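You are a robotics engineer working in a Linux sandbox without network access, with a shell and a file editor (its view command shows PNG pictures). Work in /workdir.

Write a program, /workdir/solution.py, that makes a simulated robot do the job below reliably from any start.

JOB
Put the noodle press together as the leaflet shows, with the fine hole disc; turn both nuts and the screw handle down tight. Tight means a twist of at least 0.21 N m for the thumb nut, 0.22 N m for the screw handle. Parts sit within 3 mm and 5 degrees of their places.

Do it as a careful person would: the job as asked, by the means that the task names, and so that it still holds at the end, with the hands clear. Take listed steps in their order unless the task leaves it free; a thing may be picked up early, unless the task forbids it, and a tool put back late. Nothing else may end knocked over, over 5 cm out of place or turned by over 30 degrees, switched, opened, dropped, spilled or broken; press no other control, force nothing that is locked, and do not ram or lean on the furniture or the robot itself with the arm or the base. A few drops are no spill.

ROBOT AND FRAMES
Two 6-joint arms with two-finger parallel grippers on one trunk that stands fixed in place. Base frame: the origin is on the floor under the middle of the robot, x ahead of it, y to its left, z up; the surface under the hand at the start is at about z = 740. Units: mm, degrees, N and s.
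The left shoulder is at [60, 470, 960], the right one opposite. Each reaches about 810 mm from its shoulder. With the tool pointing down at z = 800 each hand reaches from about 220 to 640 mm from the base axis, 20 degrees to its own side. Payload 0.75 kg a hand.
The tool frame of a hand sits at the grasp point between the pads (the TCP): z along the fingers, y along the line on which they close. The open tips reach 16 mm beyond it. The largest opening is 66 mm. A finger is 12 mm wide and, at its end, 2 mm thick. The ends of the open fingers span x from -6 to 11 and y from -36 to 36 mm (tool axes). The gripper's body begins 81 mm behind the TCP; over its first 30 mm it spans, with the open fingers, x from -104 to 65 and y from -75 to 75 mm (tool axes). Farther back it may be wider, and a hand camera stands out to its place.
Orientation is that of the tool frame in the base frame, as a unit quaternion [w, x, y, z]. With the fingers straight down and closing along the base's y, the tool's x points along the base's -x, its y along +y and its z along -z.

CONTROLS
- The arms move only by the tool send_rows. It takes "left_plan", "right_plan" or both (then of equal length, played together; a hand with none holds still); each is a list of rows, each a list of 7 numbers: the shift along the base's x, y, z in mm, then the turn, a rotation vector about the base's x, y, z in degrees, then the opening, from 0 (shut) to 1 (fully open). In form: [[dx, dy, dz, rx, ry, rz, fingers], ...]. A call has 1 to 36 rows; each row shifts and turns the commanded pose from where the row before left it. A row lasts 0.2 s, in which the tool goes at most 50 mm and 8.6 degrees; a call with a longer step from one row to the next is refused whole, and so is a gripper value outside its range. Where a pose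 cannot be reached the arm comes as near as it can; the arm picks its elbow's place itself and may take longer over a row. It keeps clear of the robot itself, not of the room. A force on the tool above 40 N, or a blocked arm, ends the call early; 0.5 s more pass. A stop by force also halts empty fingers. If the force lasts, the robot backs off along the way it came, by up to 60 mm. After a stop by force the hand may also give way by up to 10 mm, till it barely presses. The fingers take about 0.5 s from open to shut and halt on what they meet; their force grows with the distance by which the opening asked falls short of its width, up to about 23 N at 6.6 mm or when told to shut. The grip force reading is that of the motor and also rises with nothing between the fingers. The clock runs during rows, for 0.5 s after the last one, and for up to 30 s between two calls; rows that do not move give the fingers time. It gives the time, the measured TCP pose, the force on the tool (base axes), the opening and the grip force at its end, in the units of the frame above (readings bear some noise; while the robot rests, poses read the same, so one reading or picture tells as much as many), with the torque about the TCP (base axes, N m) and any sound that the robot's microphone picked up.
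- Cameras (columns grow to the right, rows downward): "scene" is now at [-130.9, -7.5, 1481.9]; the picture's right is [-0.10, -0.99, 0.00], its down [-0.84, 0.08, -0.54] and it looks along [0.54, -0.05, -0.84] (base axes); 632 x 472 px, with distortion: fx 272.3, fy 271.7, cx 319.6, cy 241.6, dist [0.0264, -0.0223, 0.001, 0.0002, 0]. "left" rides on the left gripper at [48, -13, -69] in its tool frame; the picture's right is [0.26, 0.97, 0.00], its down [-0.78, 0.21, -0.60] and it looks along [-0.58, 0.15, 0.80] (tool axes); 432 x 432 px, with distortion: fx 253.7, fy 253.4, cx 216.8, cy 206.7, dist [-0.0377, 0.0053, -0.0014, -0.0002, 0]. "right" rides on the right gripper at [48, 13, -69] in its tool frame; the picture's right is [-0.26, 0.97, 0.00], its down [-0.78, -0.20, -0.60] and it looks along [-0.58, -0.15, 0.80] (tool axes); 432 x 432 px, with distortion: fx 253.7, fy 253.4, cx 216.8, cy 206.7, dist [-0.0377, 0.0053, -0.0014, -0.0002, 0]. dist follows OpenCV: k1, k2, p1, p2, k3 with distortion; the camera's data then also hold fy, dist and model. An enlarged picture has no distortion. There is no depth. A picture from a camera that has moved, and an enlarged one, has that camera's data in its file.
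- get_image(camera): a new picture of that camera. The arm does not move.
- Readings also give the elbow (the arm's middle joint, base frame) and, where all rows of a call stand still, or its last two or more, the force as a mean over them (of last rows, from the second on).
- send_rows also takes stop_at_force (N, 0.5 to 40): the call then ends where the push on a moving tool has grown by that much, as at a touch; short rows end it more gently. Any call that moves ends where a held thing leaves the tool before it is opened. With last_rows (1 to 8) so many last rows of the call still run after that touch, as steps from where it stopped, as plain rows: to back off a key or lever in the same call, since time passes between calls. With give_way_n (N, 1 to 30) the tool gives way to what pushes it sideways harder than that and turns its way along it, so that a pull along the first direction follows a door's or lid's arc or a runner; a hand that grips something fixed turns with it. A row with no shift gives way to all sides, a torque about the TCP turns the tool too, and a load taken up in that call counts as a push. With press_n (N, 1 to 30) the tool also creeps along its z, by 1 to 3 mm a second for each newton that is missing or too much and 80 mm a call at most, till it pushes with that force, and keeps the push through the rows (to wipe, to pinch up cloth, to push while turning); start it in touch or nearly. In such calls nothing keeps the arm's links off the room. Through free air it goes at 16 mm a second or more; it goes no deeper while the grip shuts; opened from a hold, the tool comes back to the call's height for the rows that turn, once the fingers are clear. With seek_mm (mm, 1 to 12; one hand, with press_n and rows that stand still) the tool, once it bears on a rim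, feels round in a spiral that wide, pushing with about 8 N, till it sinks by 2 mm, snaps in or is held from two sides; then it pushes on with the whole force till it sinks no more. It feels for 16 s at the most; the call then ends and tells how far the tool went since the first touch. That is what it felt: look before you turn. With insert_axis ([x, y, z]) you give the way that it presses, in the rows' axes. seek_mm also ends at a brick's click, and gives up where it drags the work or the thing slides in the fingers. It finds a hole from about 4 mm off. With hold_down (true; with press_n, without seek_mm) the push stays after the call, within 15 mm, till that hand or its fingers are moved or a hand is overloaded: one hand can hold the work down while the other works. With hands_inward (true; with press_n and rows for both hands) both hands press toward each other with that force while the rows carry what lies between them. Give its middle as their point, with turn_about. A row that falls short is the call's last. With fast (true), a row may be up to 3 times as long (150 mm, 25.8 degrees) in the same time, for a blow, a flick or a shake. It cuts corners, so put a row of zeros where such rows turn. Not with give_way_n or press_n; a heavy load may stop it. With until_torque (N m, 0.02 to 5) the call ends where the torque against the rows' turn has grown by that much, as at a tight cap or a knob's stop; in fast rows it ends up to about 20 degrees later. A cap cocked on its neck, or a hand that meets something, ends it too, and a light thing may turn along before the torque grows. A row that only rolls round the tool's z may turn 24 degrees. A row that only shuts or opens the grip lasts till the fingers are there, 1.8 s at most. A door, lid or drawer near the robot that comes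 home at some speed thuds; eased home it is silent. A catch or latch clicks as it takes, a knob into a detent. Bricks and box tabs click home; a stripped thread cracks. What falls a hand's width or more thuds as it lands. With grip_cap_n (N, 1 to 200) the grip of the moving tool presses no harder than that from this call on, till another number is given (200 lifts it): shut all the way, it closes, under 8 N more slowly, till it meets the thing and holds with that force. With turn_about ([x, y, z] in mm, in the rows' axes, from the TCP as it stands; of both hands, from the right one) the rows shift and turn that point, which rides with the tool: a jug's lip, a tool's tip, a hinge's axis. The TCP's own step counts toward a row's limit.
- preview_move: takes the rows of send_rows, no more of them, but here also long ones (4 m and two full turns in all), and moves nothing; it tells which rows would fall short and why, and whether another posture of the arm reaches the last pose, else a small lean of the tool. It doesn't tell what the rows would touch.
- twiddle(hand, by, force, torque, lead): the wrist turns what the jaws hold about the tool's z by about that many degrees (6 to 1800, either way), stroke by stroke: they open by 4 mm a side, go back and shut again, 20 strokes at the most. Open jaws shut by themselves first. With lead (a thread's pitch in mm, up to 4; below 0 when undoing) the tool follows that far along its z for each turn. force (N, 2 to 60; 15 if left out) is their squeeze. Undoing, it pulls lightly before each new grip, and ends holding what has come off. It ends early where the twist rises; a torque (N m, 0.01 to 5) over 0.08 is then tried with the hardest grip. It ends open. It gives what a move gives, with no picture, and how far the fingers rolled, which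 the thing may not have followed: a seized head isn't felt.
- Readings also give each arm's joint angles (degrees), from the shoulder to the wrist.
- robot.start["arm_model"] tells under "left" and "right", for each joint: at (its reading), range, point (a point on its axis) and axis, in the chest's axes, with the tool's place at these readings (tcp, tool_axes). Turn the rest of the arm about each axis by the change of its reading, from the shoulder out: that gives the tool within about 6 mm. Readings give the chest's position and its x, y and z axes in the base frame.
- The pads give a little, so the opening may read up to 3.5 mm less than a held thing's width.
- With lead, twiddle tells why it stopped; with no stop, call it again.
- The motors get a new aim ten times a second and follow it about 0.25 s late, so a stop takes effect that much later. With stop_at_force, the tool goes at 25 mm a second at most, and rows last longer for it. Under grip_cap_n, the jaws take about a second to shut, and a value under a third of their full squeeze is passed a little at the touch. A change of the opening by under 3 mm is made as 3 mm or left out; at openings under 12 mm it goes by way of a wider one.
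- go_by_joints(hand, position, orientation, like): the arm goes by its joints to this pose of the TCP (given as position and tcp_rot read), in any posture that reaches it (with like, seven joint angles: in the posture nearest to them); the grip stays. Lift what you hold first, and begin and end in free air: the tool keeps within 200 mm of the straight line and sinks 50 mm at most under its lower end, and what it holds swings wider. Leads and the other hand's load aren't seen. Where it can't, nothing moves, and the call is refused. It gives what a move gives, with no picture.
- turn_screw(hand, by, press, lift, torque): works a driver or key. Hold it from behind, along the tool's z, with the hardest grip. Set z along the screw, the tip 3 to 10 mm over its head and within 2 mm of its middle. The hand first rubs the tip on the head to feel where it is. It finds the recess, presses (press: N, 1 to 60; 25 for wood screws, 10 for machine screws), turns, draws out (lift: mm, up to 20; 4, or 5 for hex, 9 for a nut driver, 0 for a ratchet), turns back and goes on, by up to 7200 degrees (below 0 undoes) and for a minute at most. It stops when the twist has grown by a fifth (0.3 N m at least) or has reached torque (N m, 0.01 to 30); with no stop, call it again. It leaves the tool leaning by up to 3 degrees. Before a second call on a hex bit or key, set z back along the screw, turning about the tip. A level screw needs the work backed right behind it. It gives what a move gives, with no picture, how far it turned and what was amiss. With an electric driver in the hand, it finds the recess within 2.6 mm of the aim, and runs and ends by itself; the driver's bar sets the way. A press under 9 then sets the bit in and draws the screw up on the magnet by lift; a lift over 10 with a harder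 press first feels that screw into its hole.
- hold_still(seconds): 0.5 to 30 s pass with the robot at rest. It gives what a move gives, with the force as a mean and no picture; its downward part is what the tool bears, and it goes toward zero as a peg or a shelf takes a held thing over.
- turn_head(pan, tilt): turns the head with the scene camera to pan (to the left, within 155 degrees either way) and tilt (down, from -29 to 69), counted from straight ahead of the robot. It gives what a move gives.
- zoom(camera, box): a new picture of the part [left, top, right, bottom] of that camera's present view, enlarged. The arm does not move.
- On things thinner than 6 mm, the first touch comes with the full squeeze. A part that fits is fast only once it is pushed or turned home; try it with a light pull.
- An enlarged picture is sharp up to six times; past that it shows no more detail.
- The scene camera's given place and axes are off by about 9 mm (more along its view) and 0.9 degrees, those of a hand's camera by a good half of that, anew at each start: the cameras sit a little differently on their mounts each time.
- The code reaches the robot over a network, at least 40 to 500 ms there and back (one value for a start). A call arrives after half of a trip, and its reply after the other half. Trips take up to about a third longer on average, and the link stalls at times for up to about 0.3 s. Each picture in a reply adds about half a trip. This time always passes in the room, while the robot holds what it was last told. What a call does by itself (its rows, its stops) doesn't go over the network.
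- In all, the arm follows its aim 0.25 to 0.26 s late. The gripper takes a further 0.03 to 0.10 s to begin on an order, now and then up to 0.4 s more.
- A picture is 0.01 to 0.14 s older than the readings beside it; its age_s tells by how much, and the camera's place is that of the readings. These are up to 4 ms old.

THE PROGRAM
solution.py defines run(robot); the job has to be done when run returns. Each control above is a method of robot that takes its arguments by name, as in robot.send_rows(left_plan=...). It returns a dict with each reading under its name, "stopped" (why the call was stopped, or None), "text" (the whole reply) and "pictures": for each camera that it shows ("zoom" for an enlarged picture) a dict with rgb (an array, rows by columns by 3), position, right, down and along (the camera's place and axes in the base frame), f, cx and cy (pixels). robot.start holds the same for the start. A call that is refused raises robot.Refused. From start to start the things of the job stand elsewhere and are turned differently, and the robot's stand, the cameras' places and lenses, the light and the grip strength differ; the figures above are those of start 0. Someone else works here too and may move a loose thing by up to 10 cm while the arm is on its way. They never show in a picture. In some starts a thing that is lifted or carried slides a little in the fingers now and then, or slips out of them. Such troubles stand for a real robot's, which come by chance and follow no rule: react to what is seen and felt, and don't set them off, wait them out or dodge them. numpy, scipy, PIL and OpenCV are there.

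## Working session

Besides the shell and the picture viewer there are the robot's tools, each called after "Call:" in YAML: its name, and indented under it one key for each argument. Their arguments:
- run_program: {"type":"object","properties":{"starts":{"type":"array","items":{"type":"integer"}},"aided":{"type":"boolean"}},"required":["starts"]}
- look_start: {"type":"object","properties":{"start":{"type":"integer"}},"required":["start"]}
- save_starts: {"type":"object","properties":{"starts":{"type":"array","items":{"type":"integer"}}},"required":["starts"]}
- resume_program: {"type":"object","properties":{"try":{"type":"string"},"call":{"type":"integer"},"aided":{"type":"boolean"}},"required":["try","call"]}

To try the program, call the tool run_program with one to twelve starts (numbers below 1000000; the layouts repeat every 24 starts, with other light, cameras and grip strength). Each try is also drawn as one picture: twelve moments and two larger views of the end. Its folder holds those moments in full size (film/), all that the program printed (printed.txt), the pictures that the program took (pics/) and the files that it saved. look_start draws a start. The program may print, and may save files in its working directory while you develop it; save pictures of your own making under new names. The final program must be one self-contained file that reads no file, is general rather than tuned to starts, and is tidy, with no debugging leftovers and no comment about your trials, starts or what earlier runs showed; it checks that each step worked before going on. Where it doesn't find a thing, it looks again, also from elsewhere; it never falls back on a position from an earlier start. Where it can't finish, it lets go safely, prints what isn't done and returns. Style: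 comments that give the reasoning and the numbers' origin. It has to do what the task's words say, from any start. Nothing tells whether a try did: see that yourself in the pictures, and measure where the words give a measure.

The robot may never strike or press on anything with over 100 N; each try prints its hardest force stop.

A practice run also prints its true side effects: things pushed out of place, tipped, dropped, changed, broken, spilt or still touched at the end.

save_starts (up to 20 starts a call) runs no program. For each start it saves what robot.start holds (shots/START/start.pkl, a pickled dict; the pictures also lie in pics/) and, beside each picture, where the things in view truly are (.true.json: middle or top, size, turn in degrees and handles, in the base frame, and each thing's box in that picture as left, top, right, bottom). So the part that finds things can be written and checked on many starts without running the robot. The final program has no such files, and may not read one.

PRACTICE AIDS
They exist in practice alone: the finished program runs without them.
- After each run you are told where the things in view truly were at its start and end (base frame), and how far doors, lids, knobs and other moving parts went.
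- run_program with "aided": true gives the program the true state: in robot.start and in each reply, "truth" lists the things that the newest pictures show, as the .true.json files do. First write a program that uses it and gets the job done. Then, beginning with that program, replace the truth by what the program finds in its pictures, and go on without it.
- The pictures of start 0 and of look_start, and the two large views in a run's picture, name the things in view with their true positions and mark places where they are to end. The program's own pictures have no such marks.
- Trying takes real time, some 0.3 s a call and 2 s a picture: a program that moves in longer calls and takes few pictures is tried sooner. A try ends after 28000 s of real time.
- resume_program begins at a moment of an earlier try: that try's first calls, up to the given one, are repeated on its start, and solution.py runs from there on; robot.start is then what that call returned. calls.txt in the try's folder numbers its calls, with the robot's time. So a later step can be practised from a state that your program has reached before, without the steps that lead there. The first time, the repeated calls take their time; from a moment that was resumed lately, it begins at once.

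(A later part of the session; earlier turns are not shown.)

```bash
cd /workdir; ls; wc -l src/*
```

```text
dev
pics
runs
shots
solution.py
src
start0
tools
   113 src/10_geom.py
   145 src/20_shape.py
   227 src/30_parts.py
   223 src/40_fit.py
    46 src/50_kin.py
   168 src/55_belief.py
    44 src/60_room.py
   244 src/70_arm.py
    92 src/75_find.py
   247 src/80_rig.py
   373 src/85_plan.py
   270 src/87_handle.py
   119 src/88_thread.py
   328 src/90_job.py
  2639 total
```

```bash
cd /workdir; cat src/00* src/10_geom* src/20_shape* src/30_parts*
```

```text
import collections
import contextlib
import functools
import itertools

import cv2
import numpy as np
from scipy.spatial import ConvexHull
from scipy.spatial.distance import cdist
from scipy.spatial.transform import Rotation

UP = np.array([0.0, 0.0, 1.0])
TABLE = 740.0  # height of the work surface, from the task


# ---------------------------------------------------------------- poses (4 x 4, mm and degrees)

def rot(vector):
    return cv2.Rodrigues(np.radians(np.asarray(vector, float)))[0]


def turn_of(matrix):
    return Rotation.from_matrix(matrix[:3, :3]).as_rotvec(degrees=True)


def pose(place=(0, 0, 0), turn=(0, 0, 0)):
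    out = np.eye(4)
    out[:3, :3] = turn if np.ndim(turn) == 2 else rot(turn)
    out[:3, 3] = place
    return out


def upright(x, y, z, yaw=0.0):
    return pose((x, y, z), (0, 0, yaw))


def spun(angle):
    return upright(0, 0, 0, angle)


def inv(t):
    return pose(-t[:3, :3].T @ t[:3, 3], t[:3, :3].T)


def apply(t, points):
    return np.asarray(points, float) @ t[:3, :3].T + t[:3, 3]


def shifted(t, by):
    return pose(t[:3, 3] + by, t[:3, :3])


def turned_about(t, point, turn):
    return pose(point, turn) @ shifted(t, -point)


def rating(option):
    """Options are tuples that begin with their cost or merit."""
    return option[0]


def unit(v):
    v = np.asarray(v, float)
    return v / np.maximum(np.linalg.norm(v, axis=-1, keepdims=True), 1e-12)


def norm(v):
    return float(np.linalg.norm(v))


def wrap(angle, period=360.0):
    return (angle + period / 2) % period - period / 2


def bearing(v):
    return float(np.degrees(np.arctan2(v[1], v[0])))


def yaw_of(t):
    return bearing(t[:3, 0])


def swing(a, b):
    """The least turn that takes direction a to direction b."""
    a, b = unit(a), unit(b)
    axis = np.cross(a, b)
    return unit(axis) * np.degrees(np.arctan2(norm(axis), a @ b))


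def tilt_of(t):
    return norm(swing(t[:3, 2], UP))


def gap(a, b):
    """Shift and turn, in base axes, from pose a to pose b."""
    return np.r_[b[:3, 3] - a[:3, 3], turn_of(b[:3, :3] @ a[:3, :3].T)]


def nudged(t, by):
    return pose(t[:3, 3] + by[:3], rot(by[3:]) @ t[:3, :3])


def lever(arm):
    """Takes a small shift and turn about one point to the same about a point that lies arm farther."""
    out = np.eye(6)
    out[:3, 3:] = np.radians(np.cross(np.eye(3), arm)).T
    return out


def both_turned(t):
    return np.kron(np.eye(2), t[:3, :3])


# ---------------------------------------------------------------- shapes: edges to look for, solids that hide them

class Shape:
    """Edge samples and solids of one rigid thing, in its own frame.

    A sample has a point, a tangent, the normals of the two faces that meet there, the radius by which
    the edge is rounded, and weights for when it shows as an outline and as a crease.
    """

    def __init__(self, step=1.5):
        self.step = step
        self.rows = []
        self.cones = np.zeros((0, 6))
        self.hulls = []
        self.group = 0

    def _add(self, points, tangent, n1, n2, radius, outline, crease, smear=0.0):
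        self.group += 1
        columns = [points, tangent, n1, n2]
        count = len(points)
        extra = [np.broadcast_to(v, count)[:, None] for v in (radius, outline, crease, smear, self.group)]
        self.rows.append(np.hstack([np.broadcast_to(c, (count, 3)) for c in columns] + extra))

    def _along(self, a, b, count=None):
        a, b = np.asarray(a, float), np.asarray(b, float)
        count = count or max(2, int(norm(np.round(b - a)) / self.step))
        return a + (b - a) * ((np.arange(count) + 0.5) / count)[:, None]

    def line(self, a, b, n1, n2, radius=0.0, outline=1.0, crease=0.0):
        self._add(self._along(a, b), unit(np.subtract(b, a)), unit(n1), unit(n2), radius, outline, crease)

    def rod(self, a, b, radius, weight=1.0, smear=0.0):
        """The two outlines of a round rod; smear averages the picture along it, over a thread's pitch."""
        for side in (1, -1):
            self._add(self._along(a, b), side * unit(np.subtract(b, a)), 0, 0, radius, weight, 0, smear)

    def circle(self, at, r, z, n1, n2, outline=1.0, crease=0.0, smear=0.0):
        count = max(12, int(2 * np.pi * round(r) / self.step))
        angle = np.arange(count) * 2 * np.pi / count
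        out = np.c_[np.cos(angle), np.sin(angle), np.zeros(count)]
        normals = [out * n[0] + UP * n[1] for n in (unit(n1), unit(n2))]
        self._add(out * r + (*at, z), np.cross(UP, out), *normals, 0, outline, crease, smear)

    def turned(self, profile, at=(0, 0), closed=False, ribs=0):
        """A lathed solid. The profile runs anticlockwise in (r, z): (r, z, outline weight, crease weight)."""
        corners = np.array([p[:2] for p in profile], float)
        ends = np.roll(corners, -1, 0)
        normals = unit((ends - corners)[:, ::-1] * (1, -1))
        last = len(profile) if closed else len(profile) - 1
        for i, (r, z, outline, crease) in enumerate(profile):
            if (closed or 0 < i < last) and (outline or crease):
                self.circle(at, r, z, normals[i - 1], normals[i], outline, crease, ribs and r * 2 * np.pi / ribs)
            if i < last:
                self.cones = np.vstack([self.cones, (*at, r, z, *ends[i])])

    def solid(self, points):
        self.hulls.append(ConvexHull(np.asarray(points, float)).equations)

    def box(self, low, high, radius=0.0, top=0.0, bottom=1.0, sides=0.0):
        """A box with rounded edges; top and sides weigh its creases, bottom its lower outline."""
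        low, high = np.add(low, radius, dtype=float), np.subtract(high, radius, dtype=float)
        axes = np.eye(3)
        self.hulls.append(np.r_[np.c_[axes, -high], np.c_[-axes, low]])
        for k in range(3):
            i, j = (k + 1) % 3, (k + 2) % 3
            for si, sj in itertools.product((-1, 1), repeat=2):
                a = low.copy()
                a[i], a[j] = (low, high)[si > 0][i], (low, high)[sj > 0][j]
                b = a.copy()
                b[k] = high[k]
                below = k < 2 and a[2] == low[2]
                self.line(a, b, si * axes[i], sj * axes[j], radius, bottom if below else 1.0,
                          sides if k == 2 else 0.0 if below else top)

    def done(self):
        rows = np.vstack(self.rows)
        self.point, self.tangent, self.n1, self.n2 = (rows[:, i:i + 3] for i in (0, 3, 6, 9))
        self.radius, self.outline, self.crease, self.smear, self.group = rows[:, 12:].T
        self.smooth = ~self.n1.any(1)
        low = (self.point - self.radius[:, None]).min(0)
        high = (self.point + self.radius[:, None]).max(0)
        self.middle, self.size = (low + high) / 2, norm(high - low)
        return self

    def edges(self, eye, which=slice(None)):
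        """Where the samples lie as seen from eye, their weights, and a way out of the solid from each."""
        point, n1, n2 = self.point[which], self.n1[which], self.n2[which]
        radius, smooth = self.radius[which], self.smooth[which]
        view = unit(eye - point)
        side = unit(np.cross(self.tangent[which], view))
        side *= np.where(smooth | ((side * (n1 + n2)).sum(1) > 0), 1, -1)[:, None]
        # A sight line grazes a round edge a little before its middle.
        across = np.linalg.norm(np.cross(self.tangent[which], eye - point), axis=1)
        lead = np.clip(radius / np.maximum(across, 1e-6), 0, 0.9)[:, None]
        toward = unit(view - self.tangent[which] * (view * self.tangent[which]).sum(1, keepdims=True))
        side = side * np.sqrt(1 - lead ** 2) + toward * lead
        f1, f2 = (n1 * view).sum(1), (n2 * view).sum(1)
        outline = smooth | (f1 * f2 < 0)
        crease = (f1 > 0.03) & (f2 > 0.03)
        out = np.where(outline[:, None], side, unit(n1 + n2))
        weight = np.where(outline, self.outline[which], np.where(crease, self.crease[which], 0))
        return point + out * radius[:, None], weight, out

    def hides(self, points, eye):
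        """Whether this shape lies between each of the points and the eye (all in its own frame)."""
        ray = eye - points
        hit = np.zeros(len(points), bool)
        with np.errstate(divide="ignore", invalid="ignore"):
            for planes in self.hulls:
                rate = ray @ planes[:, :3].T
                t = -(points @ planes[:, :3].T + planes[:, 3]) / np.where(rate == 0, 1e-12, rate)
                enter = np.where(rate < 0, t, 0).max(1).clip(0)
                hit |= enter < np.where(rate >= 0, t, 1).min(1).clip(None, 1)
            if len(self.cones):
                cx, cy, r0, z0, r1, z1 = self.cones.T
                x, y, z = points[:, :1] - cx, points[:, 1:2] - cy, points[:, 2:]
                dx, dy, dz = ray[:, :1], ray[:, 1:2], ray[:, 2:]
                flat = abs(z1 - z0) < 1e-6
                t = (z0 - z) / dz
                r = np.hypot(x + t * dx, y + t * dy)
                hit |= (flat & (t > 0) & (t < 1) & ((r - r0) * (r - r1) < 0)).any(1)
                slope = np.where(flat, 0, (r1 - r0) / np.where(flat, 1, z1 - z0))
                r, dr = r0 + slope * (z - z0), slope * dz
                a, b, c = dx * dx + dy * dy - dr * dr, x * dx + y * dy - r * dr, x * x + y * y - r * r
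                root = np.sqrt(b * b - a * c)
                for t in ((-b - root) / a, (-b + root) / a):
                    height = z + t * dz
                    hit |= (~flat & (t > 0) & (t < 1) & ((height - z0) * (height - z1) < 0)).any(1)
        return hit


class Balls:
    """A rough outline of an arm, for what it hides."""

    def __init__(self, balls):
        self.balls, self.middle = balls, balls[:, :3].mean(0)
        self.size = 2 * (np.linalg.norm(balls[:, :3] - self.middle, axis=1) + balls[:, 3]).max()

    def hides(self, points, eye):
        ray, centres = points - eye, self.balls[:, :3] - eye
        along = unit(ray) @ centres.T
        within = (centres ** 2).sum(1) - along ** 2 < self.balls[:, 3] ** 2
        return (within & (along > 0) & (along < np.linalg.norm(ray, axis=1)[:, None])).any(1)


# ---------------------------------------------------------------- the things of the job (sizes measured in pictures)

def can(r, z0, z1, x=0.0, wall=np.inf):
    """A block of bulk, for keeping clear: centre, half sizes, corner radius, wall thickness."""
    return x, 0, (z0 + z1) / 2, 0, 0, (z1 - z0) / 2, r, wall


def slab(low, high):
    return (*np.add(low, high) / 2, *np.subtract(high, low) / 2, 0, np.inf)


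def ring_of(r, z, count=8, x=0.0):
    angle = np.arange(count) * 2 * np.pi / count
    return np.c_[x + r * np.cos(angle), r * np.sin(angle), np.full(count, z)]


def grid(xs, ys, zs):
    return np.array(list(itertools.product(xs, ys, zs)), float)


class Kind:
    """A kind of thing: its edges, its bulk, spots that show its colour, the turn after which it looks the same
    (0 for a round thing), how it lies on the table, and by how many degrees it may lie tipped after a fall."""

    def __init__(self, name, shape, bulk, spots, period=0, rest=pose(), falls=()):
        self.name, self.shape, self.spots, self.period, self.rest = name, shape.done(), spots, period, rest
        self.bulk = np.array(bulk, float)
        self.balls = np.vstack([self._skin(*block) for block in self.bulk])
        self.lies = [spun(yaw) @ rest for yaw in range(0, max(period, 1), 6)]
        self.fallen = [spun(yaw) @ self.tipped(angle) for angle in falls for yaw in range(0, 360, 10)]

    def tipped(self, angle):
        turn = pose(turn=(angle, 0, 0))
        x, y, _ = apply(turn, self.shape.middle)
        return shifted(turn, (-x, -y, (self.shape.radius - apply(turn, self.shape.point)[:, 2]).max()))

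    @staticmethod
    def _skin(x, y, z, hx, hy, hz, r, _):
        """Points (as balls of no radius) on the outside of one block."""
        def steps(half):
            return np.linspace(-half, half, int(half / 9) + 2)
        if r:
            points = np.vstack([ring_of(r, h, int(r / 3) + 6) for h in steps(hz)])
        else:
            points = grid(steps(hx), steps(hy), steps(hz))
        return np.c_[points + (x, y, z), np.zeros(len(points))]

    def lying(self, x, y, yaw=0.0):
        return upright(x, y, TABLE, yaw) @ self.rest


BASE_TOP, LEDGE, RING_TOP, BAR_SEAT, NUT_SEAT, BOSS_TOP, STUD_TOP = 14.0, 75.0, 90.0, 190.0, 204.0, 212.0, 220.0
STUD = 75.0  # from the frame's middle to a post
STAND_TOP = 12.0  # each disc is laid out on a stand
HANDLE = (0, 0, 90)  # the middle of the screw's handle, from its tip


def frame_kind():
    s, bulk = Shape(), [slab((-95, -65, 0), (95, 65, BASE_TOP)), can(33, 70, RING_TOP, wall=5)]
    s.box((-95, -65, -1), (95, 65, BASE_TOP), 5.5, bottom=0.5)
    for x in (-STUD, STUD):
        s.rod((x, 0, 21), (x, 0, 190), 7)
        s.rod((x, 0, 191), (x, 0, 218), 3.7, 0.6, 2.5)
        s.turned([(11, 12, 0, 0), (11, 18, 0.3, 0), (7, 20, 0, 0), (7, 190, 1, 0.3), (3.6, 190, 0, 0),
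                  (3.6, 219, 0, 0), (3.3, STUD_TOP, 1, 0.3), (0, STUD_TOP, 0, 0)], (x, 0))
        near, far = sorted(np.sign(x) * np.array([31, 86]))
        s.box((near, -11, 70), (far, 11, 82), 2)
        bulk += [can(7, 12, 190, x), can(4, 190, STUD_TOP, x), can(11, 12, 18, x), slab((near, -11, 70), (far, 11, 82))]
    s.turned([(19, 70, 1, 0), (33, 70, 1, 0), (33, RING_TOP, 1, 0.5), (28.4, RING_TOP, 1, 0.5), (26.3, LEDGE, 0, 0.3),
              (19, LEDGE, 1, 0.3)], closed=True)
    s.rod((0, 0, 70), (0, 0, RING_TOP), 33)
    return Kind("frame", s, bulk, {"green": grid((-85, -45, 0, 45, 85), (-55, -30, 30, 55), [BASE_TOP])}, 180)


def dish_kind():
    s = Shape()
    s.turned([(0, 0, 0, 0), (41.4, 0, 1, 0), (50.35, 16.1, 1, 0), (50.5, 17, 1, 0.5), (47.35, 17, 1, 1),
              (40.6, 1.2, 0, 1), (0, 1.2, 0, 0)])
    return Kind("dish", s, [can(50.3, 0, 17, wall=9)], {"grey": np.r_[ring_of(44, 9, 12), ring_of(20, 1)]})


def disc_kind():
    s = Shape(1.0)
    s.turned([(0, 0, 0, 0), (23.7, 0, 1, 0), (25.5, 1.8, 1, 0), (25.5, 2.4, 1, 0), (24.9, 3, 1, 0), (0, 3, 0, 0)])
    return Kind("disc", s, [can(25.5, 0, 3)], {"brass": ring_of(21.5, 3, 12)})


def stand_kind():
    s = Shape()
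    s.turned([(0, 0, 0, 0), (18, 0, 1, 0), (18, STAND_TOP, 1, 0), (0, STAND_TOP, 0, 0)])
    return Kind("stand", s, [can(18, 0, STAND_TOP)], {})


def barrel_kind():
    s = Shape()
    s.turned([(21.5, 0, 1, 0), (24, 0, 1, 0), (25, 1, 1, 0), (25, 58.5, 1, 0), (23.5, 60, 1, 0), (21.5, 60, 1, 1)],
             closed=True)
    s.rod((0, 0, 2), (0, 0, 58), 25)
    return Kind("barrel", s, [can(25, 0, 60, wall=3.5)], {"brass": np.r_[ring_of(20, 8), ring_of(20, 28)]},
                falls=[90])


def piston_kind():
    s = Shape(1.0)
    s.turned([(0, 0, 0, 0), (19.9, 0, 1, 0), (20.9, 1, 1, 0), (20.9, 19, 1, 0), (19.9, 20, 1, 0), (8.9, 20, 0, 0.4),
              (8.9, 74, 1, 0), (7.9, 75, 1, 0.3), (0, 75, 0, 0)])
    s.rod((0, 0, 2), (0, 0, 18), 20.9)
    s.rod((0, 0, 20), (0, 0, 73), 8.9)
    return Kind("piston", s, [can(20.9, 0, 20), can(8.9, 20, 75)],
                {"grey": np.r_[ring_of(16, 10), grid((0,), (0,), (35, 45, 55, 65))]}, falls=[102])


def bar_kind():
    s = Shape()
    s.box((-92, -15, 0), (92, 15, 14), 0.2, top=0.3, bottom=0.6)
    for x in (-STUD, STUD):
        s.circle((x, 0), 4.75, 14, (0, 1), (-1, 0), 1, 1)
    s.turned([(14, 14, 0, 1), (14, 22, 1, 0.3), (8.4, 22, 1, 0.5), (6.4, 20, 0, 0), (0, 20, 0, 0)])
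    s.rod((0, 0, 15), (0, 0, 21), 14)
    return Kind("bar", s, [slab((-92, -15, 0), (92, 15, 14)), can(14, 14, 22)],
                {"green": grid((-86, -60, -45, -30, 30, 45, 60, 86), (-8, 8), (10,)), "brass": ring_of(11, 22, 6)}, 180)


def nut_kind():
    s = Shape(0.8)
    s.turned([(4.3, 0, 0, 0), (9.6, 0, 1, 0), (9.6, 4.8, 0, 0), (14.83, 4.8, 0.6, 0), (14.83, 14.6, 0.6, 0),
              (13.6, 16, 0.6, 0), (4.3, 16, 1, 1)], closed=True, ribs=18)
    s.rod((0, 0, 5), (0, 0, 14.6), 14.9)
    return Kind("nut", s, [can(15, 4.4, 16), can(9.6, 0, 4.4)], {"brass": ring_of(10, 13)}, falls=[90])


def screw_kind():
    s = Shape(1.0)
    s.box((-31, -9, 81), (31, 9, 99), 6)
    s.turned([(0, 0, 0, 0), (4, 0, 1, 0), (5, 1.5, 0, 0), (5, 57, 0, 0), (11, 57, 1, 0.5), (11, 63, 1, 0.5),
              (7, 63, 0, 0.3), (7, 83, 0, 0)])
    s.rod((0, 0, 3), (0, 0, 55), 5.56, 0.6, 4)
    s.rod((0, 0, 57), (0, 0, 63), 11)
    s.rod((0, 0, 63), (0, 0, 81), 7)
    # Lying, it rests on collar and handle, so its tip points 3 degrees up.
    return Kind("screw", s, [can(6, 0, 57), can(11, 57, 63), can(7, 63, 81), slab((-31, -9, 81), (31, 9, 99))],
                {"red": grid((-24, -12, 0, 12, 24), (0,), (87, 93)), "grey": grid((0,), (0,), (10, 25, 40, 60))},
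                360, pose((0, 60, 14.1), (93, 0, 0)))


def block_kind():
    s = Shape()
    s.box((-20, -20, 0), (20, 20, 58), 0.3, top=0.4, sides=0.3)
    s.circle((0, 0), 7.5, 58, (0, 1), (-1, 0), 1, 1)
    return Kind("block", s, [slab((-20, -20, 0), (20, 20, 58))],
                {"brass": np.r_[ring_of(15, 58), ring_of(15, 12)]}, 90)


def leaflet_kind():
    """The leaning board, in its own plane: its rim, the printed grid and the dark view from above."""
    s = Shape(4.0)
    s.box((-210, 0, -2), (210, 302, 0), top=1.0)
    lines = [((x, 7), (x, 271)) for x in np.linspace(-201, 201, 6)] + [((-201, y), (201, y)) for y in (7, 139, 271)]
    patch = [(123.4, 38.7), (196.3, 38.7), (196.3, 87.8), (123.4, 87.8)]
    for weight, edges in ((0.4, lines), (1.0, zip(patch, patch[1:] + patch[:1]))):
        for a, b in edges:
            s.line((*a, 0), (*b, 0), UP, UP, 0, 0, weight)
    return Kind("leaflet", s, [slab((-210, 0, -25), (210, 302, 0))], {"green": grid((130, 142, 178, 190), (44, 82), (0,))},
                360, pose((0, -94, 1), (61, 0, 0)))


FRAME, DISH, DISC, STAND, BARREL, PISTON, BAR, NUT, SCREW, BLOCK, LEAFLET = (make() for make in (
    frame_kind, dish_kind, disc_kind, stand_kind, barrel_kind, piston_kind, bar_kind, nut_kind, screw_kind,
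    block_kind, leaflet_kind))
LEAFLET.lies = [spun(yaw) @ LEAFLET.rest for yaw in range(-120, -59, 2)]  # it faces the robot


# ---------------------------------------------------------------- the gripper (tool axes)

WIDEST, TIP = 66.0, 16.0


def finger_section(z, opening):
    """x range, inner and outer y of a finger at depth z. The fingers are wedges whose tips meet first."""
    back = TIP - z
    inner = opening / 2 - 0.1 + 0.103 * back
    return -1.8 - 0.371 * back, 8.2 + 0.17 * back, inner, inner + 1.9 + 0.447 * back


def lowest_tip(tool, opening):
    low, high, _, outer = finger_section(TIP, opening)
    return apply(tool, grid((low, high), (-outer, outer), [TIP]))[:, 2].min()


@functools.lru_cache(64)
def jaws(opening):
    """The fingers as the hand's camera sees them."""
    s = Shape(0.7)
    for side in (-1, 1):
        def corner(z, which):
            low, high, inner, outer = finger_section(z, opening)
            x, y = ((high - 0.02 * (TIP - z), inner), (low, inner), (high + 0.02 * (TIP - z) - 0.2, outer), (low, outer))[which]
            return x, side * y, z
        inside, outside, front, back = (0, -side, -0.1), (0, side, 0.35), (1, 0, 0.2), (-1, 0, 0.35)
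        s.line(corner(TIP, 0), corner(-29, 0), inside, front)
        s.line(corner(TIP, 1), corner(-39, 1), inside, back)
        s.line(corner(TIP, 2), corner(-19, 2), outside, front)
        s.line(corner(TIP, 0), corner(TIP, 1), inside, UP)
        s.line(corner(TIP, 0), corner(TIP, 2), front, UP)
        s.solid([corner(z, k) for z in (TIP, -52) for k in range(4)])
        s.solid([corner(z, k) for z in (-36, -75) for k in range(4)]
                + [(30, side * y, -52) for y in finger_section(-52, opening)[2:]])
    return s.done()


@functools.lru_cache(64)
def hand_balls(hand, opening):
    """Balls (x, y, z, radius) that fill the fingers, and those that fill the rest of the hand."""
    fingers = []
    for z in (15, 9, 2, -7, -18, -30, -42, -54, -68):
        low, high, inner, outer = finger_section(max(z, -56), opening)
        r = min((outer - inner) / 2, 1 + (TIP - z) / 4)
        high = 29 if z < -45 else high  # near its root the finger bulges toward the camera
        fingers += [(x, side * (inner + outer) / 2, z, r) for side in (-1, 1)
                    for x in np.linspace(low + 0.7 * r, high - 0.7 * r, 3)]
    body = [(x, y, -95, 17) for x in (-21, 11) for y in np.linspace(-62, 62, 8)]
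    body += [(52, 16 if hand == "right" else -16, -93, 17), (32, 0, -98, 14),  # the hand's camera on its stalk
             (-96, 0, -121, 27), (-80, 0, -138, 27), (-50, 0, -135, 20),  # the housing opposite
             (-8, 0, -130, 38), (0, 0, -165, 33), (0, 0, -200, 38)]
    return np.array(fingers), np.array(body, float)

cat: 'src/00*': No such file or directory
```

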